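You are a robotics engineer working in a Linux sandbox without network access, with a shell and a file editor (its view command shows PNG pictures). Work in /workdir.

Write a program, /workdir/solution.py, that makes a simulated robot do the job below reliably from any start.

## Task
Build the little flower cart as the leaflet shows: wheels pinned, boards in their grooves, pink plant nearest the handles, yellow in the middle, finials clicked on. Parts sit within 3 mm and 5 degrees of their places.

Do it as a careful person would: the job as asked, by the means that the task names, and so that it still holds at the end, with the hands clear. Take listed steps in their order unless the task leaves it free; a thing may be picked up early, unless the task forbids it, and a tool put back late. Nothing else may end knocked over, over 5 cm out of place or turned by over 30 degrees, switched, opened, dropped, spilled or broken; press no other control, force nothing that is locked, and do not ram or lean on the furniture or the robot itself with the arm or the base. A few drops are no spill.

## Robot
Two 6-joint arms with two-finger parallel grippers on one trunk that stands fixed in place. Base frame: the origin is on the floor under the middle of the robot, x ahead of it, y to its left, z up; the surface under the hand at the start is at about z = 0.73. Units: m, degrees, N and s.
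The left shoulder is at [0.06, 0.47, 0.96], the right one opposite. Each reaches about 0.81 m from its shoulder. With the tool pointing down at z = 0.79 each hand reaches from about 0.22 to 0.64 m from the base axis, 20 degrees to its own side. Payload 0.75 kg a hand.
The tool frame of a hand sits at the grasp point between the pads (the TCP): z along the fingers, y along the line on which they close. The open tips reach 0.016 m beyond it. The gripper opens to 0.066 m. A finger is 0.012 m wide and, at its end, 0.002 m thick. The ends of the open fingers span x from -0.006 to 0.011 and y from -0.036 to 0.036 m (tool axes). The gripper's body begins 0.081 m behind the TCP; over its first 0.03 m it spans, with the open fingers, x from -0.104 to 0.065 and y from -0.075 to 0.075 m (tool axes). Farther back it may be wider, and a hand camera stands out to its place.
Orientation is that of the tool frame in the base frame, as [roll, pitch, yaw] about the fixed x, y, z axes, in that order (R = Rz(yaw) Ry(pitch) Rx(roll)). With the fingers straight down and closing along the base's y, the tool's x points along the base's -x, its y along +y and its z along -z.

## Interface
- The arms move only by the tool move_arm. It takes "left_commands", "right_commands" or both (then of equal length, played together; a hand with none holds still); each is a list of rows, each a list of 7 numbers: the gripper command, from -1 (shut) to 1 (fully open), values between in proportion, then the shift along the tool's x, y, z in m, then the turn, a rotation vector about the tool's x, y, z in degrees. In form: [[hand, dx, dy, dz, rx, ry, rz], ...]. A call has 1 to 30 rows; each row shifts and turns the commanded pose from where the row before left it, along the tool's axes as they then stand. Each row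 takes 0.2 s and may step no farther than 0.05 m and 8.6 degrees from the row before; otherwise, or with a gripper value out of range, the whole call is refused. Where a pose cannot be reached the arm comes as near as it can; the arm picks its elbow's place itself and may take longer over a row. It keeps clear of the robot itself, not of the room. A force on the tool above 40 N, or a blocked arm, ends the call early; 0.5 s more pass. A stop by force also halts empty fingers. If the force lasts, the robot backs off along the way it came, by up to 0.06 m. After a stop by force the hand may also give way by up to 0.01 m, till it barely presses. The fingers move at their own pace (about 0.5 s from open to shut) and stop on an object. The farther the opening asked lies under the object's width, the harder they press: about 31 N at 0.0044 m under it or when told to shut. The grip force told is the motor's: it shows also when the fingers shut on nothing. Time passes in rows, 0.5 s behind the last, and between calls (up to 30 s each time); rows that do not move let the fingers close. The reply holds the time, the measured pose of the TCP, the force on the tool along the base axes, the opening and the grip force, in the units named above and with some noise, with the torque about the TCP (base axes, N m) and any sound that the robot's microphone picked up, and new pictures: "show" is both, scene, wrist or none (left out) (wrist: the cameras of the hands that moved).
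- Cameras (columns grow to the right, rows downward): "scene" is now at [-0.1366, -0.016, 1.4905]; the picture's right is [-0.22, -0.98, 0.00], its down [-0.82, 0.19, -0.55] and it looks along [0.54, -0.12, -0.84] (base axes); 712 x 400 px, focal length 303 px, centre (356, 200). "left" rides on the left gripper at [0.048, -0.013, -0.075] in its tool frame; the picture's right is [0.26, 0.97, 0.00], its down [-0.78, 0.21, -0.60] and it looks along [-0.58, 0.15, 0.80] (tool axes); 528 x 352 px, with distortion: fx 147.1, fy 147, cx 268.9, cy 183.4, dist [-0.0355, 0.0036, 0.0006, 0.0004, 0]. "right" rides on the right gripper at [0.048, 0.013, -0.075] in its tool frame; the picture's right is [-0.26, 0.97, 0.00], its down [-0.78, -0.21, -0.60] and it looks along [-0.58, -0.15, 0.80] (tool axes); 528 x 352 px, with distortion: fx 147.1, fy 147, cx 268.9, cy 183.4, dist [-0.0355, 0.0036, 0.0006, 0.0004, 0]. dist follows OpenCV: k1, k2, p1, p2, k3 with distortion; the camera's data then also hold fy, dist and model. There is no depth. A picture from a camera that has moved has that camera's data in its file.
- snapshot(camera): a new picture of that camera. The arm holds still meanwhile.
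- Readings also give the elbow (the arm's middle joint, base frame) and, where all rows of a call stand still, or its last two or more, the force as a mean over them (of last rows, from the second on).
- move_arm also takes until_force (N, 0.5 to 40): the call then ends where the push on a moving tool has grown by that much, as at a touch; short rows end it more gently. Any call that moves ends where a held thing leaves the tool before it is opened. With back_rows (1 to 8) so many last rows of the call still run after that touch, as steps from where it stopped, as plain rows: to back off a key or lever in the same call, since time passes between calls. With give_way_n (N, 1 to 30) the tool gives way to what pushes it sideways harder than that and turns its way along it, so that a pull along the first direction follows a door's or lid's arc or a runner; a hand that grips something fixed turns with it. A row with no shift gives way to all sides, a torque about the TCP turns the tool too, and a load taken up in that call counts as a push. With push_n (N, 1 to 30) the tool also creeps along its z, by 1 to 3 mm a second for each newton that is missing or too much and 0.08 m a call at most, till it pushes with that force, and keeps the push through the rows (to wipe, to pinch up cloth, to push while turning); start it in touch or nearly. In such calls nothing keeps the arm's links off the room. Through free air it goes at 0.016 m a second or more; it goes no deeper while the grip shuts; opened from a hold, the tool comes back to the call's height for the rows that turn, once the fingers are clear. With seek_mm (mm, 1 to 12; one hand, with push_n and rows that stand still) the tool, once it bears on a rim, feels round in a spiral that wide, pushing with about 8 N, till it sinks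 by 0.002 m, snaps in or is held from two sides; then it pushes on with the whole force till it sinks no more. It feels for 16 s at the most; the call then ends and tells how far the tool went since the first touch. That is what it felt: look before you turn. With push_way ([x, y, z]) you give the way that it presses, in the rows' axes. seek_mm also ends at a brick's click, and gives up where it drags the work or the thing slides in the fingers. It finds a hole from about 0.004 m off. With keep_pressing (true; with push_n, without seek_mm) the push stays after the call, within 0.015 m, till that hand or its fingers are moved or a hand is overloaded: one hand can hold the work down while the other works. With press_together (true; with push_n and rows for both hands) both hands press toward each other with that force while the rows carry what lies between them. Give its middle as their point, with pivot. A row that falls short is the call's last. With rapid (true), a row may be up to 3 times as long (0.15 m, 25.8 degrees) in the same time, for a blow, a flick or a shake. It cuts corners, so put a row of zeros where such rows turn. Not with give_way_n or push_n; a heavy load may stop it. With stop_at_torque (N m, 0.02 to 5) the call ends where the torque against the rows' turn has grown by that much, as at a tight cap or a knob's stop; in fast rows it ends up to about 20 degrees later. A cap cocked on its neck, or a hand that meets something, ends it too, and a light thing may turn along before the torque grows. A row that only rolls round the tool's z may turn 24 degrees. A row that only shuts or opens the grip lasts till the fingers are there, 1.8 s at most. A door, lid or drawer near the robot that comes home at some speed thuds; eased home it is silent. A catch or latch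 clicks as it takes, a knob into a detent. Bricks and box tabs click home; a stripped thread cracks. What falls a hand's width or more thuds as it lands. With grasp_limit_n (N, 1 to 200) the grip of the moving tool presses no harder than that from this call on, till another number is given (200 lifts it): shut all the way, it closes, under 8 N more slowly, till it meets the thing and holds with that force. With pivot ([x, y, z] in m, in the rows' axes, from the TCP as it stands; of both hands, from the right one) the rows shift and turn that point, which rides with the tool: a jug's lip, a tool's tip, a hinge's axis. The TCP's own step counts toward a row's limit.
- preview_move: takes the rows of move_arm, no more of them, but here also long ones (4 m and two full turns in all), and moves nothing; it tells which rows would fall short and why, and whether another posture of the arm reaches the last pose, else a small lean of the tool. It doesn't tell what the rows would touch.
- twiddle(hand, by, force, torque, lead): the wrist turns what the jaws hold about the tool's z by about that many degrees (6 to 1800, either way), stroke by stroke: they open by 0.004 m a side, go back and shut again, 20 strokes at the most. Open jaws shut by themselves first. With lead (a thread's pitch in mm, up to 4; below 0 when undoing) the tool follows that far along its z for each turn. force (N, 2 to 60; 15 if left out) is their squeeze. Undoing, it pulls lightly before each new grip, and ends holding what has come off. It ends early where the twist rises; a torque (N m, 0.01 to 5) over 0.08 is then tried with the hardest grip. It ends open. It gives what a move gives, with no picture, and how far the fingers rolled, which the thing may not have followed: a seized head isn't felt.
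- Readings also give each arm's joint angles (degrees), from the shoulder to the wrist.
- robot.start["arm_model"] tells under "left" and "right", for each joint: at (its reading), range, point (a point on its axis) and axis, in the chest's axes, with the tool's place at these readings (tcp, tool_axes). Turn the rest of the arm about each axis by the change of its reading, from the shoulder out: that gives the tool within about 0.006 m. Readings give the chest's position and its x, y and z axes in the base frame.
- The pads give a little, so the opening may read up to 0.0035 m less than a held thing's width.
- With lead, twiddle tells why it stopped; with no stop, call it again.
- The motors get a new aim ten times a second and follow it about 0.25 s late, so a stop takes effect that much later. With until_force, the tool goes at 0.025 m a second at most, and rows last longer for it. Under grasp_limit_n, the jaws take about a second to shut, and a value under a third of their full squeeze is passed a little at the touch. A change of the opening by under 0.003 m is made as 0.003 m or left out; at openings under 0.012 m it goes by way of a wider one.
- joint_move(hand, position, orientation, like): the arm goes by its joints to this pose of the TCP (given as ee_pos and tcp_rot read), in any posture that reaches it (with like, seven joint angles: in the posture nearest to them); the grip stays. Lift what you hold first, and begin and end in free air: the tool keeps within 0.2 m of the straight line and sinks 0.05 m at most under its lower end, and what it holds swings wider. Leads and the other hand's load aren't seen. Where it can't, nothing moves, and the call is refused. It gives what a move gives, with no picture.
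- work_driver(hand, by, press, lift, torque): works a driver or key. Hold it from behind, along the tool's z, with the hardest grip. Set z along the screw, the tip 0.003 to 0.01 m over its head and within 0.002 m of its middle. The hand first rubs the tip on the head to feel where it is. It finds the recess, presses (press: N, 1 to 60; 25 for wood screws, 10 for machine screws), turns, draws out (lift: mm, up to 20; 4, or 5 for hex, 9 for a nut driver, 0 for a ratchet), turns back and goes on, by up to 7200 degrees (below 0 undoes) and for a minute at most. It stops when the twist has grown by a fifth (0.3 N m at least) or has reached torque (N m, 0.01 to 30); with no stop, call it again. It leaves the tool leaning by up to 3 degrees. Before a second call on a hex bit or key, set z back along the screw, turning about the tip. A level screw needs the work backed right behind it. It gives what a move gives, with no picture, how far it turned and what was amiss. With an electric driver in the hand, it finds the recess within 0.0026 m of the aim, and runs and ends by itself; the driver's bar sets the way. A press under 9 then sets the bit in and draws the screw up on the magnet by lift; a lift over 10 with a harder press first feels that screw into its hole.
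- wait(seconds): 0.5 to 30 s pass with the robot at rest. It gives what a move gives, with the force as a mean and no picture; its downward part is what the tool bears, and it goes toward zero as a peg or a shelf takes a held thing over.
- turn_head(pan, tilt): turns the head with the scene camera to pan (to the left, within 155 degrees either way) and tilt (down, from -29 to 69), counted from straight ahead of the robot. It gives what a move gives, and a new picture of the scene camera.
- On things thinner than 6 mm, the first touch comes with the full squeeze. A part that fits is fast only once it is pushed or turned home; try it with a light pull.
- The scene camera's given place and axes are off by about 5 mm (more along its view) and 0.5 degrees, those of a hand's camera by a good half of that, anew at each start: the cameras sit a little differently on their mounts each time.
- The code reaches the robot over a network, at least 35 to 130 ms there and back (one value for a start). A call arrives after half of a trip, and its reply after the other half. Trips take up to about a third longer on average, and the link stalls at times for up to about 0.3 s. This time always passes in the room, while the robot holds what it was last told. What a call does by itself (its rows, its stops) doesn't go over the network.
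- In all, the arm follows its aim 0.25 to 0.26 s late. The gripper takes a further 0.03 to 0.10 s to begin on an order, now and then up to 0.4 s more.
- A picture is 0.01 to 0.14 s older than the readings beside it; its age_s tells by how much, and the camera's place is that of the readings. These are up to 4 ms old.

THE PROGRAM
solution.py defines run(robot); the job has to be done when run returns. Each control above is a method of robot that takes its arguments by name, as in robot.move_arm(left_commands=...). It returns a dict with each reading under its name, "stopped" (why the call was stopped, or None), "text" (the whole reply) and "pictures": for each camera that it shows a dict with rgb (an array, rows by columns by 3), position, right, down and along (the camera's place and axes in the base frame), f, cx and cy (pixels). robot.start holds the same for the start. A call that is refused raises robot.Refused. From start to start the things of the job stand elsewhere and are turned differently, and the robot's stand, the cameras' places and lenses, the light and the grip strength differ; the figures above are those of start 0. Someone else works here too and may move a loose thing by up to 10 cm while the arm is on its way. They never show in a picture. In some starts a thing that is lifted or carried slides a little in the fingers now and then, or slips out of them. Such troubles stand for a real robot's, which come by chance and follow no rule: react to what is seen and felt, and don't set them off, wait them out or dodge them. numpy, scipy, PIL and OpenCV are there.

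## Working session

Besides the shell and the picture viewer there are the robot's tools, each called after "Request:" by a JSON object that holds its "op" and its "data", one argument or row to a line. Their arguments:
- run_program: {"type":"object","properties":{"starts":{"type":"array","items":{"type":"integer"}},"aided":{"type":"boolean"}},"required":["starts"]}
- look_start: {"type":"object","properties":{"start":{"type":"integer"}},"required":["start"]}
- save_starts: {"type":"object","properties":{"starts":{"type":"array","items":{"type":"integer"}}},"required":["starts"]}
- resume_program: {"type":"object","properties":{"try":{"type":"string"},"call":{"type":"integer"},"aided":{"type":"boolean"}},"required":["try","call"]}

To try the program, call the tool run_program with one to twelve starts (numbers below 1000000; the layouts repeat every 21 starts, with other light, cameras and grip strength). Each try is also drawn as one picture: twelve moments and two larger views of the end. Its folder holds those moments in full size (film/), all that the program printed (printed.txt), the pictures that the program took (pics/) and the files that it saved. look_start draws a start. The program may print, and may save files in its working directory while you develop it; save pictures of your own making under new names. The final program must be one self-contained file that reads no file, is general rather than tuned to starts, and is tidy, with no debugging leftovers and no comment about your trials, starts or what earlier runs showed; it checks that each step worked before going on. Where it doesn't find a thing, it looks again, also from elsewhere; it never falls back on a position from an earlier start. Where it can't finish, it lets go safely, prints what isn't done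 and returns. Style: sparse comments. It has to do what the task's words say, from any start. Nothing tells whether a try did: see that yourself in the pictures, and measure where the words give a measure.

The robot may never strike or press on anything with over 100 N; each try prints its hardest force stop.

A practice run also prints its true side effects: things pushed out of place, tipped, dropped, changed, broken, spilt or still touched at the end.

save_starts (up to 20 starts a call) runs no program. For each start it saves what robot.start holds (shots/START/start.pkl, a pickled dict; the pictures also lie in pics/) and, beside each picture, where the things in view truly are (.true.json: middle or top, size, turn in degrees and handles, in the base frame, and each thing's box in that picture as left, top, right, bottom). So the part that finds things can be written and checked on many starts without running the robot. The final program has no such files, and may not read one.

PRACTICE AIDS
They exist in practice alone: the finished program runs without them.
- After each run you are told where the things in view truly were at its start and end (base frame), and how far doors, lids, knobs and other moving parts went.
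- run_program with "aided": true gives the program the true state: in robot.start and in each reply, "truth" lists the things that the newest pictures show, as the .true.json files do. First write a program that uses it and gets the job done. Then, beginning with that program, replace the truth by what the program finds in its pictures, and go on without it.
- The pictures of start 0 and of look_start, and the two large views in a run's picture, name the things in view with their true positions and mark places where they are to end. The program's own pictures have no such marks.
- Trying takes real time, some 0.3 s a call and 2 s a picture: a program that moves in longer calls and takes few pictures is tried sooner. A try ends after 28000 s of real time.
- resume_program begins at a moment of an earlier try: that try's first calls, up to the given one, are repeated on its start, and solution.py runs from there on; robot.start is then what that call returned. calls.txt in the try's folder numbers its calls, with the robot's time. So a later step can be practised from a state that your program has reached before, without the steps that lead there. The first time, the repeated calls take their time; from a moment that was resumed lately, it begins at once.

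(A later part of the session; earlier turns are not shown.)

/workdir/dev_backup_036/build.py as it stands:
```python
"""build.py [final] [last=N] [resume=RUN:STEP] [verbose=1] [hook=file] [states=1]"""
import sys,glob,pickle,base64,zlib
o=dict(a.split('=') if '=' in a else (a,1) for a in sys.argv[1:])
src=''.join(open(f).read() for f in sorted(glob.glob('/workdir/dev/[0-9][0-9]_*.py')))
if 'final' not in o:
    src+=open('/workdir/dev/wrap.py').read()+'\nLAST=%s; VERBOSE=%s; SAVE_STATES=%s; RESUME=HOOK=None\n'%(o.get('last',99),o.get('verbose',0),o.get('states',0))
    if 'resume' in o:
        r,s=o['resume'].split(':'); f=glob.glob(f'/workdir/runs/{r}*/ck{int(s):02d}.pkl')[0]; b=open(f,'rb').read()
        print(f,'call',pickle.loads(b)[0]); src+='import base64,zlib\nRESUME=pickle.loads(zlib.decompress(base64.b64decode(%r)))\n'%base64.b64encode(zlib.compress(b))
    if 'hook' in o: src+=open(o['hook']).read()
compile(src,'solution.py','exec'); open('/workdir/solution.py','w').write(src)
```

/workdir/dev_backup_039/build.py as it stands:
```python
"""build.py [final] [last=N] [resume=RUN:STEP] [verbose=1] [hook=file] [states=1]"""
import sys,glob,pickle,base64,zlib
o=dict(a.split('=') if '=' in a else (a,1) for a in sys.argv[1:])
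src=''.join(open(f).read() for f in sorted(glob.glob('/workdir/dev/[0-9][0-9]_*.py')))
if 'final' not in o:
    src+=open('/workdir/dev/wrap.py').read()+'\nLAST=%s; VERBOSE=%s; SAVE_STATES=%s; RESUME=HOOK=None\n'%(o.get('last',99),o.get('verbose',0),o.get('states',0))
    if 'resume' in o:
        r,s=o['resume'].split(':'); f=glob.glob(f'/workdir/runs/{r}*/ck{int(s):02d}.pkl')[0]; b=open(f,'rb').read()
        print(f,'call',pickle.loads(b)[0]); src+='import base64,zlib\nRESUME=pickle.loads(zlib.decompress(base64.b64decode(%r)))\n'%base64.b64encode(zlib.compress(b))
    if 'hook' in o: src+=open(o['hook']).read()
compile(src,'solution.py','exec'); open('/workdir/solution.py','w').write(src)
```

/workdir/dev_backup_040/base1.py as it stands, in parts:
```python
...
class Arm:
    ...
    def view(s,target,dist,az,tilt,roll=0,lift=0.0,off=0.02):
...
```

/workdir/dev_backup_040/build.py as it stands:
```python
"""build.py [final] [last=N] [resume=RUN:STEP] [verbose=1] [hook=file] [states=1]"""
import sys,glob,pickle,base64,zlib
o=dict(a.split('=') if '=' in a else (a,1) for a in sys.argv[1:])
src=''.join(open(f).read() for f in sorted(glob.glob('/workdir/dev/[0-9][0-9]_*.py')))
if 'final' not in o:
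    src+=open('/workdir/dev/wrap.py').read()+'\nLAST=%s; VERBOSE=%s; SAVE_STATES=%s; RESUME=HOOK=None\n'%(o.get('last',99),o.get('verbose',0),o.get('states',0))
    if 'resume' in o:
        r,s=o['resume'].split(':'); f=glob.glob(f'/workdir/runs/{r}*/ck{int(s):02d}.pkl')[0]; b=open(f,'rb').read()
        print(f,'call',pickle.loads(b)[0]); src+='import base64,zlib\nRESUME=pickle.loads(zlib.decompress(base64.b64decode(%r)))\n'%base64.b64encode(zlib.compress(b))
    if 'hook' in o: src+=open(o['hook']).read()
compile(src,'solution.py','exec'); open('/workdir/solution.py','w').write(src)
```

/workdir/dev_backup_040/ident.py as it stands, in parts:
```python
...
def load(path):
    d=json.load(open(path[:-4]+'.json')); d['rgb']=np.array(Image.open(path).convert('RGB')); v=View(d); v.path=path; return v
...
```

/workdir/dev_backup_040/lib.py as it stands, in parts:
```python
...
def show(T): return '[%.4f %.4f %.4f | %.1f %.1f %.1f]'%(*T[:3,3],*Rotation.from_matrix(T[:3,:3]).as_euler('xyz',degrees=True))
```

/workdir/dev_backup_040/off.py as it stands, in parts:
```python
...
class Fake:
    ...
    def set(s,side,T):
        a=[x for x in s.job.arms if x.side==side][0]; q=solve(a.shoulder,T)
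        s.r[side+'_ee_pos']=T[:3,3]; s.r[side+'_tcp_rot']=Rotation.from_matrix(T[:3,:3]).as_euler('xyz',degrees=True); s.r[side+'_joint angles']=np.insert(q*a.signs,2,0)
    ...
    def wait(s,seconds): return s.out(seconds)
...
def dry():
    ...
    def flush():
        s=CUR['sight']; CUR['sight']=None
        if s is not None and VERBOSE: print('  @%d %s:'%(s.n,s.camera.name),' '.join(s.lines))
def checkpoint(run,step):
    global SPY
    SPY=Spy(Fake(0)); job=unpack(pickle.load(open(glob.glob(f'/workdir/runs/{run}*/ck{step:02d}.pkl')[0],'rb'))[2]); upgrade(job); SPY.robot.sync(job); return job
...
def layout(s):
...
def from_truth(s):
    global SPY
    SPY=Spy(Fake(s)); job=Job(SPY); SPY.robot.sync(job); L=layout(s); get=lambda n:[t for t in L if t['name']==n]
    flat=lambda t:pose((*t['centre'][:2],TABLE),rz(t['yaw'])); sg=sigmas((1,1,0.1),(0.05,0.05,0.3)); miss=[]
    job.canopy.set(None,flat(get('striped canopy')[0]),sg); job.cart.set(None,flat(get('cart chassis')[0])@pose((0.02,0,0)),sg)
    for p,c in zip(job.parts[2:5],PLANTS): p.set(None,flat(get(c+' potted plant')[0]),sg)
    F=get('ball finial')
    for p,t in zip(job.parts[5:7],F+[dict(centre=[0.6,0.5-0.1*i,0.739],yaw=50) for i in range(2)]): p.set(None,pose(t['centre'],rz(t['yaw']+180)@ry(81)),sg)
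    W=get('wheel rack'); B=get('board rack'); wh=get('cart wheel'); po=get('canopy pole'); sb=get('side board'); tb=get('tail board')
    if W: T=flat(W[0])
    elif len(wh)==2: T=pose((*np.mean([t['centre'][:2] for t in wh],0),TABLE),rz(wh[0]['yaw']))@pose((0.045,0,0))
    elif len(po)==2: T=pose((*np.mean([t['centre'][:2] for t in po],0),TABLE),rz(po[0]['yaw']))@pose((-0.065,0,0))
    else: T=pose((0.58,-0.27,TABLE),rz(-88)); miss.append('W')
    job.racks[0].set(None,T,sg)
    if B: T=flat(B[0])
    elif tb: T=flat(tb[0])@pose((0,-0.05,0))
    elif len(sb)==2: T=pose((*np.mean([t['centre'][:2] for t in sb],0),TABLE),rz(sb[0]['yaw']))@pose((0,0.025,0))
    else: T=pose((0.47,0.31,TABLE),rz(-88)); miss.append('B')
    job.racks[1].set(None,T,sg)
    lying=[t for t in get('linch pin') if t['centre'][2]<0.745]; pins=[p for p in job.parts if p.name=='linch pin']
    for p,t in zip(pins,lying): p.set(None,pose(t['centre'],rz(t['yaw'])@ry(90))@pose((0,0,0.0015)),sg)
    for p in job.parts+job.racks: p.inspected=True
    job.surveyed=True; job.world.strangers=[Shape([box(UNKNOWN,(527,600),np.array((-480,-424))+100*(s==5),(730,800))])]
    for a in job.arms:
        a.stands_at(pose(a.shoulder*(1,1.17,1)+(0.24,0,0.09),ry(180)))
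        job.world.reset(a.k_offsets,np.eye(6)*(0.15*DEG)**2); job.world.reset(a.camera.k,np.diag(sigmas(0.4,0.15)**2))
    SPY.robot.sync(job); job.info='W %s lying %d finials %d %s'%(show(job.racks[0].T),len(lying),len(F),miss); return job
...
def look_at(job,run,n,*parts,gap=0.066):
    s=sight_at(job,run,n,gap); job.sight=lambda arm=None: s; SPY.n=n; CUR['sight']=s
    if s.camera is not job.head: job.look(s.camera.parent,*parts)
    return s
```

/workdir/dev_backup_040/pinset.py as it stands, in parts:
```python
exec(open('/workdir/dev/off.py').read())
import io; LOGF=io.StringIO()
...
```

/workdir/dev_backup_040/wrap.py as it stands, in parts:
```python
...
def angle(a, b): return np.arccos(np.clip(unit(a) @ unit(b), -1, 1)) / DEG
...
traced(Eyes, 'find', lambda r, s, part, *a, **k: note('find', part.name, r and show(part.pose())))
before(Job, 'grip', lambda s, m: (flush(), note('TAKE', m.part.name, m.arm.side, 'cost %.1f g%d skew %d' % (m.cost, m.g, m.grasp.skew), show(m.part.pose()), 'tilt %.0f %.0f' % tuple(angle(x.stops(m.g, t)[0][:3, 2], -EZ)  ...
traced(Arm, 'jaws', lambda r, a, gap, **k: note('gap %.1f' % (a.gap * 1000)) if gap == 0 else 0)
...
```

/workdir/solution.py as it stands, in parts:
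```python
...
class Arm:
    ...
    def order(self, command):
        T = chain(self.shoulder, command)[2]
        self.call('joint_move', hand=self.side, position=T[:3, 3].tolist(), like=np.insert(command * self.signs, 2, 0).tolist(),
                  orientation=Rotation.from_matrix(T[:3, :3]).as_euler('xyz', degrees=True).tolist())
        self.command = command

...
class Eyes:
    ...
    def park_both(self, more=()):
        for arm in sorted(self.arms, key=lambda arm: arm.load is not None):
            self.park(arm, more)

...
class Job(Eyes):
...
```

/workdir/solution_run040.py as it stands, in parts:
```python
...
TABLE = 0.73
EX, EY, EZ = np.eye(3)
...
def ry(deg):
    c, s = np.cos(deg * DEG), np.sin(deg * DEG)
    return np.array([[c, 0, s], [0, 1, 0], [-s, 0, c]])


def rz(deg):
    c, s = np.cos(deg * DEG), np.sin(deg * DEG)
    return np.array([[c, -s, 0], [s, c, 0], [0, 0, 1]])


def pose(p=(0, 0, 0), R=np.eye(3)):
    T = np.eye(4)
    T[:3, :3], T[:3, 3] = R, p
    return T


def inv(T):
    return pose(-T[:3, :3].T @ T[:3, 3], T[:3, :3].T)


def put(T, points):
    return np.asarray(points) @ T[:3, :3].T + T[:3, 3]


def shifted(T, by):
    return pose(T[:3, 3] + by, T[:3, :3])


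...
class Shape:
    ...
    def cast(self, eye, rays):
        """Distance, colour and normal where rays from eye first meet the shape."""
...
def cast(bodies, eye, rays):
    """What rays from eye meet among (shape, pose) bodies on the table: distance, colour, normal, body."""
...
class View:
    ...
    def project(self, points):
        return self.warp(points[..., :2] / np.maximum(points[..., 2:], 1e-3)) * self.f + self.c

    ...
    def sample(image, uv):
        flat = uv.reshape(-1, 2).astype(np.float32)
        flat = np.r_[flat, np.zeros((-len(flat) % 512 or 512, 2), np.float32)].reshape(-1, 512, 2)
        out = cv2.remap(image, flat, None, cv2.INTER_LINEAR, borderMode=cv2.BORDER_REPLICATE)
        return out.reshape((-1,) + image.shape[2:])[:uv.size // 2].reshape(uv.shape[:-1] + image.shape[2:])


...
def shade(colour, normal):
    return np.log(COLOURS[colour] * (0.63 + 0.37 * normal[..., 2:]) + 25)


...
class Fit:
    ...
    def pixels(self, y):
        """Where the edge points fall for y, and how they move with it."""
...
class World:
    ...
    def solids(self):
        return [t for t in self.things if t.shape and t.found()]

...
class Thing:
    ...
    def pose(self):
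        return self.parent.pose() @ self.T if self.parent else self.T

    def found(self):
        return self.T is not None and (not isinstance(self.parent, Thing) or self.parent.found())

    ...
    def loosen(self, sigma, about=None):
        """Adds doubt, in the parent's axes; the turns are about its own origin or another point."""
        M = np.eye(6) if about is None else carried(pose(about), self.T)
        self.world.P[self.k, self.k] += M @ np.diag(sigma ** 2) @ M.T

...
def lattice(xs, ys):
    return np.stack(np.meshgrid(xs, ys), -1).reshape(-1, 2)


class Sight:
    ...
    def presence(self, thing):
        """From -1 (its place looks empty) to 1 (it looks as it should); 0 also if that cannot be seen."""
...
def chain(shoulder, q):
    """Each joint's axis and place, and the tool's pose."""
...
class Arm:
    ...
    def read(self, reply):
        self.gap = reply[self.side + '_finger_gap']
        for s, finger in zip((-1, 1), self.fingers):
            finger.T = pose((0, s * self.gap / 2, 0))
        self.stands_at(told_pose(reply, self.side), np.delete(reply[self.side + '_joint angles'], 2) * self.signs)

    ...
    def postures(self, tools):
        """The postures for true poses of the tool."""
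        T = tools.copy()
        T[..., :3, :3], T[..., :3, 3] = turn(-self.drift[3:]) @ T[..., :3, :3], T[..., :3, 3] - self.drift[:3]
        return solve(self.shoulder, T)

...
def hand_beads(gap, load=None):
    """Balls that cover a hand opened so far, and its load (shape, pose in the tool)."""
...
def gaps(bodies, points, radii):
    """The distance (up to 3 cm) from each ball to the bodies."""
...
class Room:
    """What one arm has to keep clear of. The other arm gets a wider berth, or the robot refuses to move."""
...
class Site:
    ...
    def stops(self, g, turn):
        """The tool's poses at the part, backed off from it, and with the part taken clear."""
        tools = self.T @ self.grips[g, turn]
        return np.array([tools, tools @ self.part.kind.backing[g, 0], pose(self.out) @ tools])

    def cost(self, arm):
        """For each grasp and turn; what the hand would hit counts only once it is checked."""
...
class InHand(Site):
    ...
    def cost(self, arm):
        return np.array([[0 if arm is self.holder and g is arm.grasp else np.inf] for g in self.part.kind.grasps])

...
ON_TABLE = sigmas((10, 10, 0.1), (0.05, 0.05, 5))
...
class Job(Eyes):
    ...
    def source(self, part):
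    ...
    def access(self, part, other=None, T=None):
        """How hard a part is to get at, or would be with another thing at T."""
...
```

View /workdir/runs/041_start20/film.png

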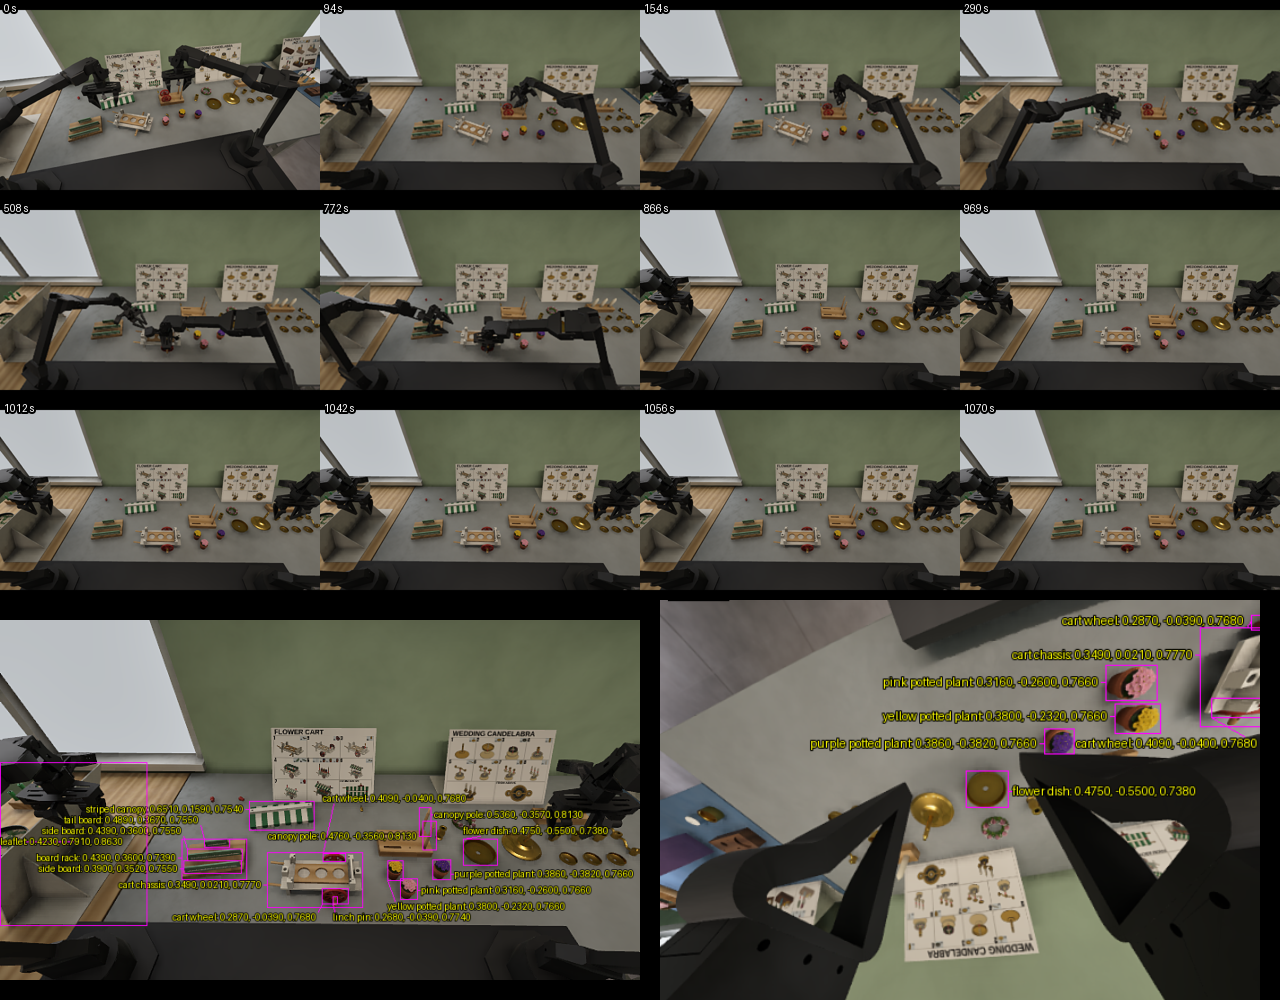

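```bash
cd /workdir && cat > /tmp/t1.py <<'E'
exec(open('/workdir/dev/off.py').read())
dry()
job=checkpoint('041_start20',5)
for p in job.parts+job.racks: print(p.name, p.parent and p.parent.name, p.found() and show(p.pose()))
print([ (s.low,s.high) for s in job.world.strangers])
pin=[p for p in job.parts if p.name=='linch pin' and p.parent is None][0]
def rep():
    src=job.source(pin); arm=job.arms[1]; c=src.cost(arm).copy()+pin.kind.costs[:,None]
    idx=np.dstack(np.unravel_index(np.argsort(c,axis=None),c.shape))[0][:25]
    for g,t in idx:
        if c[g,t]==np.inf: break
        grasp=pin.kind.grasps[g]; st=src.stops(g,t); at,backed,lifted=arm.postures(st)
        R=Room(arm,[pin],(),True); balls=hand_beads(grasp.opening)
        _,places,T=chain(arm.shoulder,at); pts=put(T,balls[:,:3]); 
        zz=(pts[:,2]-balls[:,3]).min()-TABLE
        per=[(getattr(next((t for t in job.world.solids() if t.shape is s),None),'name','?'),round(1000*gaps([(s,U)],pts,balls[:,3]).min(),1)) for s,U in R.bodies]
        print(g,t,'%.1f'%c[g,t],'tilt %.0f'%angle(st[0][:3,2],-EZ),'close',np.round(st[0][:3,1],2),'x',np.round(st[0][:3,0],2),np.round(at),'table %.1f'%(zz*1000),[x for x in per if x[1]<6])
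    print('access',job.access(pin))
rep()
job.racks[0].T=pose((0.506,-0.291,TABLE),rz(-91)); rep()
E
OMP_NUM_THREADS=1 python /tmp/t1.py 2>&1 | cut -c1-220
```

```text
canopy None [650.7 165.5 730.1 | 0.0 0.0 100.1]
chassis None [350.3 2.6 730.0 | 0.0 0.0 -90.0]
pink plant None [321.1 -258.3 730.0 | -0.0 0.0 100.0]
yellow plant None [385.4 -229.5 730.0 | -0.0 -0.0 -2.6]
purple plant None [392.6 -379.7 730.0 | -0.0 0.0 -0.8]
finial None [740.3 346.9 738.6 | -0.0 81.0 -145.0]
finial None [735.0 468.8 738.6 | -0.0 81.0 -162.9]
wheel chassis [411.5 -37.5 768.5 | 92.4 -80.0 -92.6]
pole wheel rack [563.6 -303.3 735.9 | -0.0 -0.3 -91.1]
linch pin chassis [269.7 -37.5 775.1 | 0.0 0.3 0.0]
wheel chassis [289.3 -37.6 768.8 | -180.0 -89.7 179.8]
pole wheel rack [623.6 -304.3 736.2 | -0.0 0.4 -91.1]
linch pin None [697.8 -155.6 735.7 | 179.9 90.0 -0.6]
side board board rack [386.7 355.0 755.0 | 0.3 -0.0 -80.6]
side board board rack [436.2 363.4 755.0 | 0.2 0.1 -80.5]
tail board board rack [485.3 371.6 755.1 | -0.7 0.0 -80.5]
wheel rack None [594.8 -238.8 730.0 | 0.0 0.0 -91.1]
board rack None [435.9 363.3 730.0 | 0.0 -0.0 -80.5]
[(array([ 0.53485522, -0.47428702,  0.73      ]), array([ 0.60698714, -0.42035321,  0.80213193]))]
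2 35 2.0 tilt 43 close [-0.01 -0.98 -0.17] x [ 0.74 -0.12  0.66] [  31.   66.   52.  -34.   25. -118.] table -2.7 [('wheel rack', np.float64(-11.8))]
15 16 2.0 tilt 39 close [0.01 0.94 0.34] x [-0.83  0.2  -0.53] [26. 66. 48. -0. 27. 33.] table -4.3 [('wheel rack', np.float64(-10.0))]
1 34 2.0 tilt 39 close [-0.01 -0.94 -0.34] x [ 0.83 -0.2   0.53] [  27.   65.   50.   -1.   26. -146.] table -4.3 [('wheel rack', np.float64(-12.0))]
3 35 2.3 tilt 51 close [-0.01 -0.98 -0.17] x [ 0.64 -0.14  0.75] [ 32.  65.  58. -66.  21. -87.] table -10.0 [('wheel rack', np.float64(-17.2))]
15 15 2.6 tilt 44 close [0.01 0.87 0.5 ] x [-0.83  0.29 -0.48] [24. 65. 54. 25. 20. 13.] table -6.0 [('wheel rack', np.float64(-13.4))]
14 17 2.7 tilt 43 close [0.01 0.98 0.17] x [-0.74  0.12 -0.66] [ 30.  66.  50. -32.  26.  59.] table -2.8 [('wheel rack', np.float64(-9.3))]
4 35 2.7 tilt 59 close [-0.01 -0.98 -0.17] x [ 0.53 -0.15  0.84] [ 34.  66.  61. -97.  24. -56.] table -31.2 [('wheel rack', np.float64(-21.8))]
15 14 2.8 tilt 51 close [0.01 0.77 0.64] x [-0.83  0.37 -0.43] [ 21.  65.  58.  62.  19. -18.] table -7.4 [('wheel rack', np.float64(-17.1)), ('pole', np.float64(-13.3))]
1 31 2.9 tilt 58 close [-0.01 -0.64 -0.77] x [ 0.83 -0.44  0.36] [ 20.  66.  61.  93.  24. 136.] table -9.8 [('wheel rack', np.float64(-28.6)), ('pole', np.float64(-33.0)), ('pole', np.float64(2.5))]
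15 13 3.0 tilt 58 close [0.01 0.64 0.77] x [-0.83  0.44 -0.36] [ 19.  66.  59.  90.  24. -41.] table -8.5 [('wheel rack', np.float64(-29.3)), ('pole', np.float64(-33.0)), ('pole', np.float64(-3.4))]
1 32 3.4 tilt 51 close [-0.01 -0.77 -0.64] x [ 0.83 -0.37  0.43] [ 22.  64.  59.  65.  18. 158.] table -7.4 [('wheel rack', np.float64(-18.3)), ('pole', np.float64(-12.3))]
13 17 3.8 tilt 51 close [0.01 0.98 0.17] x [-0.64  0.14 -0.75] [ 32.  65.  57. -63.  21.  90.] table -3.0 [('wheel rack', np.float64(-18.2))]
12 17 4.9 tilt 59 close [0.01 0.98 0.17] x [-0.53  0.15 -0.84] [ 33.  66.  61. -95.  23. 122.] table -6.1 [('wheel rack', np.float64(-28.3))]
37 20 6.5 tilt 39 close [-0.64  0.73 -0.26] x [-0.5  -0.65 -0.58] [ 28.  66.  48.  -8.  27. -13.] table -4.5 [('wheel rack', np.float64(-9.6))]
41 12 7.0 tilt 42 close [0.65 0.38 0.66] x [-0.48  0.87 -0.03] [26. 65. 53.  2. 21. 84.] table -8.1 [('wheel rack', np.float64(-15.3)), ('pole', np.float64(4.5))]
44 12 7.2 tilt 42 close [-0.65 -0.38 -0.66] x [ 0.48 -0.87  0.03] [ 27.  65.  53.   1.  21. -94.] table -8.0 [('wheel rack', np.float64(-16.4))]
37 19 7.2 tilt 44 close [-0.64  0.76 -0.13] x [-0.5  -0.54 -0.68] [ 25.  64.  54.  15.  18. -30.] table -2.9 [('wheel rack', np.float64(-9.7))]
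41 10 7.6 tilt 53 close [0.64 0.13 0.75] x [-0.49  0.83  0.27] [21. 65. 60. 78. 17. 19.] table -10.5 [('wheel rack', np.float64(-27.1)), ('pole', np.float64(-19.4)), ('pole', np.float64(-7.9))]
37 18 7.8 tilt 50 close [-0.64  0.77 -0.  ] x [-0.5  -0.41 -0.77] [ 23.  64.  58.  56.  15. -66.] table -1.0 [('wheel rack', np.float64(-14.1)), ('pole', np.float64(-3.3))]
37 17 7.9 tilt 57 close [-0.64  0.76  0.13] x [-0.49 -0.27 -0.83] [ 20.  65.  61.  90.  20. -95.] table -3.2 [('wheel rack', np.float64(-29.0)), ('pole', np.float64(-25.8))]
48 17 8.0 tilt 57 close [ 0.64 -0.76 -0.13] x [0.49 0.27 0.83] [20. 65. 62. 94. 20. 81.] table -26.1 [('wheel rack', np.float64(-29.2)), ('pole', np.float64(-28.1))]
access 99
2 35 2.0 tilt 43 close [-0.01 -0.98 -0.17] x [ 0.74 -0.12  0.66] [  31.   66.   52.  -34.   25. -118.] table -2.7 []
15 16 2.0 tilt 39 close [0.01 0.94 0.34] x [-0.83  0.2  -0.53] [26. 66. 48. -0. 27. 33.] table -4.3 []
1 34 2.0 tilt 39 close [-0.01 -0.94 -0.34] x [ 0.83 -0.2   0.53] [  27.   65.   50.   -1.   26. -146.] table -4.3 []
3 35 2.3 tilt 51 close [-0.01 -0.98 -0.17] x [ 0.64 -0.14  0.75] [ 32.  65.  58. -66.  21. -87.] table -10.0 []
15 15 2.6 tilt 44 close [0.01 0.87 0.5 ] x [-0.83  0.29 -0.48] [24. 65. 54. 25. 20. 13.] table -6.0 []
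14 17 2.7 tilt 43 close [0.01 0.98 0.17] x [-0.74  0.12 -0.66] [ 30.  66.  50. -32.  26.  59.] table -2.8 []
4 35 2.7 tilt 59 close [-0.01 -0.98 -0.17] x [ 0.53 -0.15  0.84] [ 34.  66.  61. -97.  24. -56.] table -31.2 []
15 14 2.8 tilt 51 close [0.01 0.77 0.64] x [-0.83  0.37 -0.43] [ 21.  65.  58.  62.  19. -18.] table -7.4 []
1 31 2.9 tilt 58 close [-0.01 -0.64 -0.77] x [ 0.83 -0.44  0.36] [ 20.  66.  61.  93.  24. 136.] table -9.8 [('wheel rack', np.float64(-15.7))]
15 13 3.0 tilt 58 close [0.01 0.64 0.77] x [-0.83  0.44 -0.36] [ 19.  66.  59.  90.  24. -41.] table -8.5 []
1 32 3.4 tilt 51 close [-0.01 -0.77 -0.64] x [ 0.83 -0.37  0.43] [ 22.  64.  59.  65.  18. 158.] table -7.4 [('wheel rack', np.float64(-10.9))]
13 17 3.8 tilt 51 close [0.01 0.98 0.17] x [-0.64  0.14 -0.75] [ 32.  65.  57. -63.  21.  90.] table -3.0 []
12 17 4.9 tilt 59 close [0.01 0.98 0.17] x [-0.53  0.15 -0.84] [ 33.  66.  61. -95.  23. 122.] table -6.1 []
37 20 6.5 tilt 39 close [-0.64  0.73 -0.26] x [-0.5  -0.65 -0.58] [ 28.  66.  48.  -8.  27. -13.] table -4.5 []
41 12 7.0 tilt 42 close [0.65 0.38 0.66] x [-0.48  0.87 -0.03] [26. 65. 53.  2. 21. 84.] table -8.1 []
44 12 7.2 tilt 42 close [-0.65 -0.38 -0.66] x [ 0.48 -0.87  0.03] [ 27.  65.  53.   1.  21. -94.] table -8.0 []
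37 19 7.2 tilt 44 close [-0.64  0.76 -0.13] x [-0.5  -0.54 -0.68] [ 25.  64.  54.  15.  18. -30.] table -2.9 []
41 10 7.6 tilt 53 close [0.64 0.13 0.75] x [-0.49  0.83  0.27] [21. 65. 60. 78. 17. 19.] table -10.5 []
37 18 7.8 tilt 50 close [-0.64  0.77 -0.  ] x [-0.5  -0.41 -0.77] [ 23.  64.  58.  56.  15. -66.] table -1.0 []
37 17 7.9 tilt 57 close [-0.64  0.76  0.13] x [-0.49 -0.27 -0.83] [ 20.  65.  61.  90.  20. -95.] table -3.2 []
48 17 8.0 tilt 57 close [ 0.64 -0.76 -0.13] x [0.49 0.27 0.83] [20. 65. 62. 94. 20. 81.] table -26.1 [('wheel rack', np.float64(-21.3))]
access 99
```

```bash
cd /workdir && python - <<'E'
import pickle
s=pickle.load(open('shots/0/start.pkl','rb'))
for j in s['arm_model']['right']['joints'] if 'joints' in s['arm_model']['right'] else s['arm_model']['right']: print(j)
E
cat > /tmp/t2.py <<'E'
exec(open('/workdir/dev/off.py').read())
dry()
job=checkpoint('041_start20',5)
pin=[p for p in job.parts if p.name=='linch pin' and p.parent is None][0]
job.racks[0].T=pose((0.506,-0.291,TABLE),rz(-91))
arm=job.arms[1]
# access map for a lying pin
job.world.strangers=[]
for t in job.racks[0:1]+job.parts[2:5]: t.T=shifted(t.T,(0,-1,0))
for d in (0.62,0.66,0.68,0.70,0.71,0.72,0.73,0.74,0.76):
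    row=[]
    for yaw in range(0,360,15):
        u=rz(26)[:,0]
        pin.T=pose(np.r_[arm.shoulder[:2]+u[:2]*d,0.7357],rz(26+yaw)@ry(90))
        row.append(job.access(pin))
    print(d,' '.join('%4.0f'%x for x in row),flush=True)
E
OMP_NUM_THREADS=1 python /tmp/t2.py 2>&1 | cut -c1-220
```

```text
at
range
point
axis
slides
tcp
tool_axes
0.62    3    3    4    4    6    5    5    5    5    3    3    3    2    3    3    3    5    5    5    5    6    4    4    3
0.66    5    5    6   12   10   10   10   10   10    7    5    4    4    4    5    7   11   11   99   11   11   12    6    5
0.68   99    8    8   12   12   13   11   12   11   12    7    6    5    6    7   12   11   12   99   12   12   12    8    8
0.7    9   99   99   99   99   13   13   13   99   12   12    8    7    8   12   12   99   14   99   14   99   99   99   99
0.71   99   99   99   99   99   99   99   99   99   99   99    9   10    9   99   99   99   99   99   99   99   99   99   99
0.72   99   99   99   99   99   99   99   99   99   99   99   99   99   99   99   99   99   99   99   99   99   99   99   99
0.73   99   99   99   99   99   99   99   99   99   99   99   99   99   99   99   99   99   99   99   99   99   99   99   99
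0.74   99   99   99   99   99   99   99   99   99   99   99   99   99   99   99   99   99   99   99   99   99   99   99   99
0.76   99   99   99   99   99   99   99   99   99   99   99   99   99   99   99   99   99   99   99   99   99   99   99   99
```

```bash
cd /workdir && python - <<'E'
import pickle
s=pickle.load(open('shots/0/start.pkl','rb'))
m=s['arm_model']['right']
print(m['range']); print(m['at'])
E
grep -h -o "ball finial middle \[[^]]*\]\|linch pin middle \[[^]]*\]" -r runs/*/printed.txt 2>/dev/null | head -3
cat > /tmp/t3.py <<'E'
exec(open('/workdir/dev/off.py').read())
for s in range(20):
    L=layout(s)
    out=[]
    for t in L:
        if t['name'] in('linch pin','ball finial') or 'plant' in t['name']:
            c=np.array(t['centre'][:2]); d=min(np.linalg.norm(c-(0.06,y)) for y in (0.47,-0.47))
            if d>0.6: out.append('%s %s %.3f'%(t['name'][:7],np.round(c,2),d))
    print(s,out)
E
python /tmp/t3.py; grep -h TRUTH runs/03*/log.txt | grep -v "#1[0-9] \|#[0-9] \|leaflet" | awk '{print}' | grep "finial\|linch\|plant" | head -60
```

```text
[[-175.0, 175.0], [-104.0, 70.0], [0.0, 0.0], [2.0, 178.0], [-175.0, 175.0], [-105.0, 126.0], [-175.0, 175.0]]
[38.79, -0.32, 0.0, 97.07, -0.07, 83.99, 38.57]
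0 ['ball fi [0.61 0.04] 0.693']
1 ['linch p [ 0.64 -0.28] 0.608']
2 []
3 ['ball fi [ 0.52 -0.01] 0.651']
4 ['pink po [0.58 0.03] 0.682', 'ball fi [0.67 0.38] 0.618', 'linch p [ 0.64 -0.3 ] 0.608']
5 ['ball fi [0.76 0.44] 0.703', 'linch p [ 0.65 -0.18] 0.661']
6 ['ball fi [ 0.56 -0.09] 0.628', 'linch p [ 0.66 -0.25] 0.640']
7 ['linch p [ 0.61 -0.2 ] 0.615']
8 ['linch p [ 0.65 -0.22] 0.642']
9 ['ball fi [0.66 0.42] 0.602', 'linch p [ 0.66 -0.22] 0.654']
10 []
11 []
12 []
13 []
14 []
15 []
16 ['linch p [ 0.69 -0.23] 0.677']
17 []
18 []
19 ['ball fi [0.72 0.38] 0.668']
#1021 1310s TRUTH yellow potted plant [330.,-268.,766.] 27.0
#927 1137s TRUTH purple potted plant [476.,-422.,766.] 168.0
#36 97s TRUTH linch pin [573.,-122.,736.] 84.0
#1005 1178s TRUTH purple potted plant [478.,-197.,766.] 146.0
#810 1002s TRUTH pink potted plant [274.,-266.,753.] 96.0
#35 96s TRUTH linch pin [573.,-122.,736.] 84.0
#90 182s TRUTH pink potted plant [264.,-290.,753.] 118.0
#275 404s TRUTH linch pin [532.,-240.,736.] -93.0
#2018 2494s TRUTH ball finial [576.,433.,739.] -5.0
#352 527s TRUTH purple potted plant [278.,-182.,766.] -173.0
#349 470s TRUTH linch pin [513.,-183.,736.] 176.0
#1832 2385s TRUTH ball finial [626.,550.,739.] -53.0
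#2135 2686s TRUTH ball finial [489.,318.,756.] -108.0
#52 120s TRUTH pink potted plant [319.,-91.,766.] 134.0
#1155 1434s TRUTH purple potted plant [251.,-204.,766.] -111.0
#35 92s TRUTH linch pin [663.,-218.,736.] 173.0
#996 1288s TRUTH purple potted plant [357.,-325.,766.] 115.0
#36 94s TRUTH linch pin [591.,-240.,756.] -58.0
#724 1350s TRUTH linch pin [576.,-296.,763.] -104.0
#5103 5397s TRUTH pink potted plant [465.,-171.,766.] -83.0
#1199 1708s TRUTH pink potted plant [326.,-515.,762.] 78.0
#1200 1708s TRUTH pink potted plant [298.,-543.,753.] 159.0
#586 871s TRUTH linch pin [378.,-183.,736.] 175.0
#1248 1699s TRUTH pink potted plant [261.,-288.,753.] -38.0
#693 1155s TRUTH pink potted plant [364.,-230.,753.] 139.0
#784 1319s TRUTH linch pin [313.,-132.,736.] 179.0
#1252 1768s TRUTH pink potted plant [349.,7.,813.] 158.0
#521 807s TRUTH linch pin [531.,-152.,736.] 173.0
#1250 1737s TRUTH pink potted plant [481.,-95.,766.] -171.0
#421 612s TRUTH linch pin [590.,-262.,756.] -112.0
#1123 1472s TRUTH pink potted plant [471.,-326.,753.] 29.0
#1233 1614s TRUTH yellow potted plant [349.,-288.,766.] 103.0
#453 649s TRUTH linch pin [586.,-280.,767.] -108.0
#1125 1486s TRUTH pink potted plant [321.,218.,753.] -3.0
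#1270 1673s TRUTH yellow potted plant [389.,-240.,753.] 40.0
#466 695s TRUTH linch pin [683.,-295.,736.] -78.0
#1185 1597s TRUTH pink potted plant [309.,-234.,766.] 18.0
#1328 1819s TRUTH yellow potted plant [335.,-274.,766.] -4.0
#1851 2524s TRUTH ball finial [722.,356.,739.] -176.0
#405 605s TRUTH linch pin [554.,-280.,763.] -96.0
#1325 1725s TRUTH pink potted plant [332.,66.,824.] 24.0
#978 1264s TRUTH pink potted plant [496.,25.,753.] 92.0
#1226 1763s TRUTH yellow potted plant [340.,-250.,766.] -6.0
#453 655s TRUTH linch pin [501.,-214.,736.] -73.0
#459 670s TRUTH purple potted plant [409.,-164.,766.] -52.0
#1031 1398s TRUTH pink potted plant [257.,231.,753.] -32.0
#1178 1615s TRUTH yellow potted plant [337.,-35.,830.] 171.0
#1614 2253s TRUTH ball finial [510.,145.,742.] -85.0
#48 128s TRUTH yellow potted plant [304.,-114.,766.] 128.0
#36 95s TRUTH linch pin [696.,-262.,736.] -40.0
```

```bash
cd /workdir && cat > /tmp/t4.py <<'E'
exec(open('/workdir/dev/off.py').read())
job=checkpoint('041_start78',1)
pl=[p for p in job.parts if p.name=='purple plant'][0]; pk=[p for p in job.parts if p.name=='pink plant'][0]
print(show(pl.T))
pl.set(None,shifted(pl.T,(0.237-0.328,-0.068+0.092,0)),ON_TABLE/2); pk.set(None,pose((0.326,-0.258,TABLE)),ON_TABLE/3)
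for n in (147,153,165,171,183,189):
    pl.loosen(ON_TABLE/8)
    s=look_at(job,'040_start78',n,pl,gap=0.066); s.presence(pl); print(show(pl.T)); flush()
    if n in (153,):
        points = put(inv(s.camera.pose()) @ pl.pose(), pl.shape.hull)
        uv = s.view.project(points); pixels = lattice(*np.linspace(uv.min(0), uv.max(0), 30).T)
        _, colour, normal, which = s.cast(pixels); k = which == job.world.solids().index(pl)
        seen=np.exp(s.view.sample(s.log,pixels[k]))-25
        for c in set(colour[k]): print(c,(colour[k]==c).sum(),np.percentile(seen[colour[k]==c],[20,50,80],axis=0).round().tolist(), (np.exp(shade(colour[k],normal[k]))-25)[colour[k]==c].mean(0).round())
E
mkdir -p /tmp/w && cd /tmp/w && OMP_NUM_THREADS=1 python /tmp/t4.py 2>&1 | cut -c1-220; ls /tmp/w; grep -n "presence(" /workdir/dev/[0-9]*.py | cut -c1-190
```

```text
[324.4 -92.4 730.0 | 0.0 0.0 -0.6]
[235.1 -69.0 730.0 | 0.0 0.0 -0.6]
  @147 left: f0.97 chassi 0.85/29~3.0 pink 0.66/22~7.6 purple 0.75/78~1.4 ; (purple 0.65)
[233.1 -68.7 730.0 | 0.0 -0.0 -0.6]
  @153 left: f0.96 {no 0.63>0.64} wheelR 0.74/25~2.4 canopy 0.88/28~2.3 chassi 0.58/231~1.9 pink 0.80/32~2.8 purple 0.54/46~3.3 !wheel 0.36/8~2.1 wheel 0.85/17~2.2 ; (purple -0.25)
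8 79 [[21.0, 10.0, 5.0], [33.0, 20.0, 13.0], [54.0, 31.0, 25.0]] [116.  60.  37.]
11 353 [[18.0, 8.0, 31.0], [26.0, 14.0, 43.0], [35.0, 22.0, 52.0]] [ 76.  42. 110.]
12 75 [[3.0, 3.0, 1.0], [6.0, 5.0, 3.0], [14.0, 8.0, 6.0]] [41. 41. 27.]
[233.8 -68.7 730.0 | 0.0 -0.0 -0.6]
  @165 left: f0.98 boardR 0.64/8~0.6 chassi 0.85/25~0.1 pink 0.71/22~0.7 purple 0.64/78~0.9 ; (purple 0.66)
[232.8 -68.6 730.0 | 0.0 -0.0 -0.6]
  @171 left: f0.98 {no 0.66>0.68} wheelR 0.79/24~1.3 canopy 0.88/29~1.5 chassi 0.60/229~1.3 pink 0.86/32~1.3 purple 0.63/49~1.9 !wheel 0.09/8~1.2 wheel 0.74/17~1.3 ; (purple -0.18)
[233.4 -68.6 730.0 | 0.0 -0.0 -0.6]
  @183 left: f0.98 boardR 1.00/6~0.8 chassi 0.73/27~0.4 pink 0.71/22~0.5 purple 0.68/77~1.0 ; (purple 0.65)
[232.9 -68.6 730.0 | 0.0 -0.0 -0.6]
  @189 left: f0.97 {no 0.65>0.66} wheelR 0.74/25~1.2 canopy 0.88/29~1.4 chassi 0.58/229~1.2 pink 0.81/32~1.1 yellow 0.82/7~1.3 purple 0.68/50~1.4 !wheel 0.09/8~1.1 wheel 0.74/16~1.2 ; (purple -0.18)
o0147.jpg
o0153.jpg
o0165.jpg
o0171.jpg
o0183.jpg
o0189.jpg
/workdir/dev/45_search.py:115:    def presence(self, thing):
/workdir/dev/60_eyes.py:162:            if alike < 0.1 and (fits or not close) and sight.presence(part) + quality > (0.25 if close or not fits else 0.14):
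/workdir/dev/60_eyes.py:180:                presence, fit = sight.presence(part), sight.trace(*self.group(part)).run(300)
/workdir/dev/60_eyes.py:260:                        evidence[part] += sight.presence(part)
/workdir/dev/60_eyes.py:281:                evidence += min(sight.presence(part), -0.15 if belied else 1)
/workdir/dev/60_eyes.py:291:        if part not in sight.found or sight.presence(part) < 0.3:
/workdir/dev/60_eyes.py:308:            if not sight or (part in sight.found or sight.fit(part, doubting=[part])) and sight.presence(part) > 0.35:
/workdir/dev/65_fit.py:127:        evidence = sum(job.look(arm, part).presence(part) for arm in self.cameras)
/workdir/dev/70_job.py:68:            if sight.presence(part) < (-0.1 if any(t.rides_on(base) for t in sight.found) else 0.4):
/workdir/dev/70_job.py:334:            if self.canopy not in sight.found or finial not in sight.found and sight.presence(finial) < 0:
/workdir/dev/70_job.py:377:            evidence += [sight.presence(slot.part) for slot in self.slots]
```

```bash
cd /workdir && cat dev/ed.py && grep -n "@\(8[0-9]\|9[0-9]\|10[0-9]\|11[0-9]\|12[0-9]\) " runs/041_start20/log.txt | cut -c1-250; grep -n "HIGHEST\|LOWEST" dev/[0-9]*.py | cut -c1-170
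```

```text
def sub(f,a,b,n=1):
    f=f if '/' in f else __import__('glob').glob(f'/workdir/dev/{f}*.py')[0]
    s=open(f).read(); assert a in s,(f,a); assert n==0 or s.count(a)==1,(f,a,s.count(a)); open(f,'w').write(s.replace(a,b))
def cut(f,a,b,new):
    """replace from the start of a up to (not including) b"""
    f=f if '/' in f else __import__('glob').glob(f'/workdir/dev/{f}*.py')[0]
    s=open(f).read(); assert s.count(a)==1,(f,a,s.count(a)); i=s.index(a); j=s.index(b,i+1) if b else len(s); open(f,'w').write(s[:i]+new+s[j:])
43:  @81 scene: (wheel 0.72) (board 0.56) (canopy 0.68) (chassi 0.72) (pink 0.64) (yellow 0.54) (purple 0.57) (finial 0.22) (finial 0.16) (linch 0.23) (linch 0.21)
46:  @87 right: f0.95 wheelR 0.91/99~2.5 boardR 0.90/21~3.7 canopy 0.94/174~3.5 chassi 0.78/209~2.4 pink 0.76/71~2.1 !yellow 0.01/42~2.2 wheel 0.44/54~2.3 wheel 0.52/24~2.4 side 0.69/12~3.5 side 0.88/6~3.7 ; (pink 0.55)
49:  @91 right: f0.94 wheelR 0.88/83~0.3 boardR 0.70/9~0.6 canopy 0.93/154~0.6 chassi 0.67/178~0.4 pink 0.73/72~0.3 !yellow 0.00/45~0.3 !wheel 0.36/41~0.3 wheel 0.40/11~0.4 side 0.73/11~0.6 ; (pink 0.47)
50:  @105 right: {no 0.43>0.43} wheelR 0.89/62~0.4 chassi 0.66/90~0.3 !yellow 0.01/100~0.3 wheel 0.42/54~0.4 !wheel 0.31/11~0.4 ; {no 0.60>0.60} pink 0.60/99~1.4 ;
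51:  @122 right: f0.91 {no 0.62>0.62} wheelR 0.91/95~0.3 canopy 1.00/11~0.7 chassi 0.67/130~0.5 pink 0.78/70~0.2 !yellow 0.01/71~0.2 wheel 0.53/58~0.2 wheel 0.63/34~0.3 side 0.73/6~0.9 ;
dev/50_arm.py:6:LOWEST, HIGHEST = np.array([[-150, -90, 27, -120, 14, -168], [150, 66.5, 165, 120, 118, 168]])
dev/50_arm.py:162:        return q if ((q > LOWEST - 5) & (q < HIGHEST + 3)).all() else None
dev/50_arm.py:167:        over = np.maximum(LOWEST + (10, 10, 16, 50, 22, 25) - q, q - HIGHEST + (10, 10, 10, 50, 15, 25))
dev/50_arm.py:169:        return np.where(((q > LOWEST) & (q < HIGHEST)).all(-1), cost + 3 * (1 + tools[..., 2, 2]), np.inf)
dev/55_plan.py:86:            if p[2] > LOWEST[2] - 5:
dev/55_plan.py:87:                yield np.clip(np.r_[p[:3], q[3:] if abs(p[3] - q[3]) > 40 else p[3:]], LOWEST - 5, HIGHEST + 3)
dev/55_plan.py:116:            q = np.clip(twig[-1] + rng.random() * (rng.normal(size=6) * (12, 12, 18, 20, 18, 30) + pull), LOWEST, HIGHEST)
```

```bash
cd /workdir && python dev/build.py final && python - <<'E'
s=open('solution.py').read()
s+='''

def run(robot):
    job = Job(robot)
    job.park_both()
    arm = job.arms[1]
    for q1 in (30, 45, 55, 62, 66, 68, 69, 69.5, 69.9):
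        q = np.array([0, q1, 27.0, 0, 16, 0])
        q[2] = 14 + 0 * q1
        q[2] = max(27, 0)
        q[4] = 14
        try:
            T = chain(arm.shoulder, q)[2]
            arm.order(q)
            r = robot.wait(seconds=0.5)
            print(q1, np.round(T[:3, 3], 3), r['right_joint angles'])
        except Trouble as e:
            print(q1, e)
'''
open('solution.py','w').write(s)
exec(open('dev/lib.py').read())
for q1 in (30,55,69.9): print(chain(np.array([0.06,-0.47,0.96]),np.array([0,q1,27.,0,14,0]))[2][:3,3])
E
```

```text
[ 0.70238275 -0.47        1.41821529]
[ 0.83584664 -0.47        1.1038014 ]
[ 0.84673569 -0.47        0.89947062]
```

```bash
cd /workdir && sed -i 's/q = np.array(\[0, q1, 27.0, 0, 16, 0\])/q = np.array([32, q1, 27.0, 0, 16, 0])/' solution.py && tail -20 solution.py
```

```text
        job.give_up()
    print('Not done: ' + ', '.join(left) if left else 'The flower cart is built.')


def run(robot):
    job = Job(robot)
    job.park_both()
    arm = job.arms[1]
    for q1 in (30, 45, 55, 62, 66, 68, 69, 69.5, 69.9):
        q = np.array([32, q1, 27.0, 0, 16, 0])
        q[2] = 14 + 0 * q1
        q[2] = max(27, 0)
        q[4] = 14
        try:
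            T = chain(arm.shoulder, q)[2]
            arm.order(q)
            r = robot.wait(seconds=0.5)
            print(q1, np.round(T[:3, 3], 3), r['right_joint angles'])
        except Trouble as e:
            print(q1, e)
```

Request:
{"op": "run_program", "data": {
  "starts": [20],
  "aided": true
}}

```text
start 20: the program ran to its end; ended at 36 s after 24 calls; force stops 0; side effects: none; picture: runs/042_start20/film.png
truly, at the start (base frame, m): cart chassis middle [0.412, 0.07, 0.777], turned -113.0 degrees; side board middle [0.39, 0.352, 0.755], turned -81.0 degrees; side board middle [0.439, 0.36, 0.755], turned -81.0 degrees; tail board middle [0.489, 0.367, 0.755], turned -81.0 degrees; cart wheel middle [0.555, -0.2, 0.782], turned -90.0 degrees; linch pin middle [0.438, -0.186, 0.736], turned 126.0 degrees; canopy pole middle [0.555, -0.31, 0.813], turned -90.0 degrees; cart wheel middle [0.615, -0.2, 0.782], turned -90.0 degrees; canopy pole middle [0.615, -0.31, 0.813], turned -90.0 degrees; striped canopy middle [0.651, 0.159, 0.754], turned -81.0 degrees; pink potted plant middle [0.375, -0.154, 0.766], turned -75.0 degrees; yellow potted plant middle [0.415, -0.278, 0.766], turned 90.0 degrees; purple potted plant middle [0.386, -0.382, 0.766], turned -15.0 degrees; ball finial middle [0.739, 0.462, 0.739], turned -157.0 degrees; ball finial middle [0.743, 0.341, 0.739], turned -115.0 degrees; wheel rack middle [0.585, -0.245, 0.743], turned -90.0 degrees
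truly, at the end (base frame, m): cart chassis middle [0.412, 0.07, 0.777], turned -113.0 degrees; side board middle [0.39, 0.352, 0.755], turned -81.0 degrees; side board middle [0.439, 0.36, 0.755], turned -81.0 degrees; tail board middle [0.489, 0.367, 0.755], turned -81.0 degrees; cart wheel middle [0.555, -0.2, 0.782], turned -90.0 degrees; linch pin middle [0.438, -0.186, 0.736], turned 126.0 degrees; canopy pole middle [0.555, -0.31, 0.813], turned -90.0 degrees; cart wheel middle [0.615, -0.2, 0.782], turned -90.0 degrees; canopy pole middle [0.615, -0.31, 0.813], turned -90.0 degrees; striped canopy middle [0.651, 0.159, 0.754], turned -81.0 degrees; pink potted plant middle [0.375, -0.154, 0.766], turned -75.0 degrees; yellow potted plant middle [0.415, -0.278, 0.766], turned 90.0 degrees; purple potted plant middle [0.386, -0.382, 0.766], turned -15.0 degrees; ball finial middle [0.739, 0.462, 0.739], turned -157.0 degrees; ball finial middle [0.743, 0.341, 0.739], turned -115.0 degrees; leaflet middle [0.829, -0.005, 0.863], turned -90.0 degrees
30 right arm: it found no way there; nothing moved
45 right arm: it found no way there; nothing moved
55 [ 0.718 -0.059  1.104] [32.2, 55.8, 0.0, 26.6, -1.0, 14.7, 1.0]
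62 [ 0.728 -0.053  1.008] [32.1, 62.6, 0.0, 27.0, 0.7, 14.5, -0.7]
66 [ 0.729 -0.052  0.953] [32.1, 67.0, 0.0, 26.8, 0.3, 14.7, -0.2]
68 [ 0.729 -0.052  0.926] [32.1, 68.6, 0.0, 27.4, -0.9, 14.3, 0.9]
69 [ 0.728 -0.053  0.912] [32.1, 69.3, 0.0, 27.9, -0.7, 13.7, 0.7]
69.5 [ 0.728 -0.053  0.905] [32.1, 70.2, 0.0, 27.4, -0.6, 14.2, 0.6]
69.9 [ 0.727 -0.053  0.899] [32.1, 70.5, 0.0, 27.6, -0.3, 14.5, 0.3]
```

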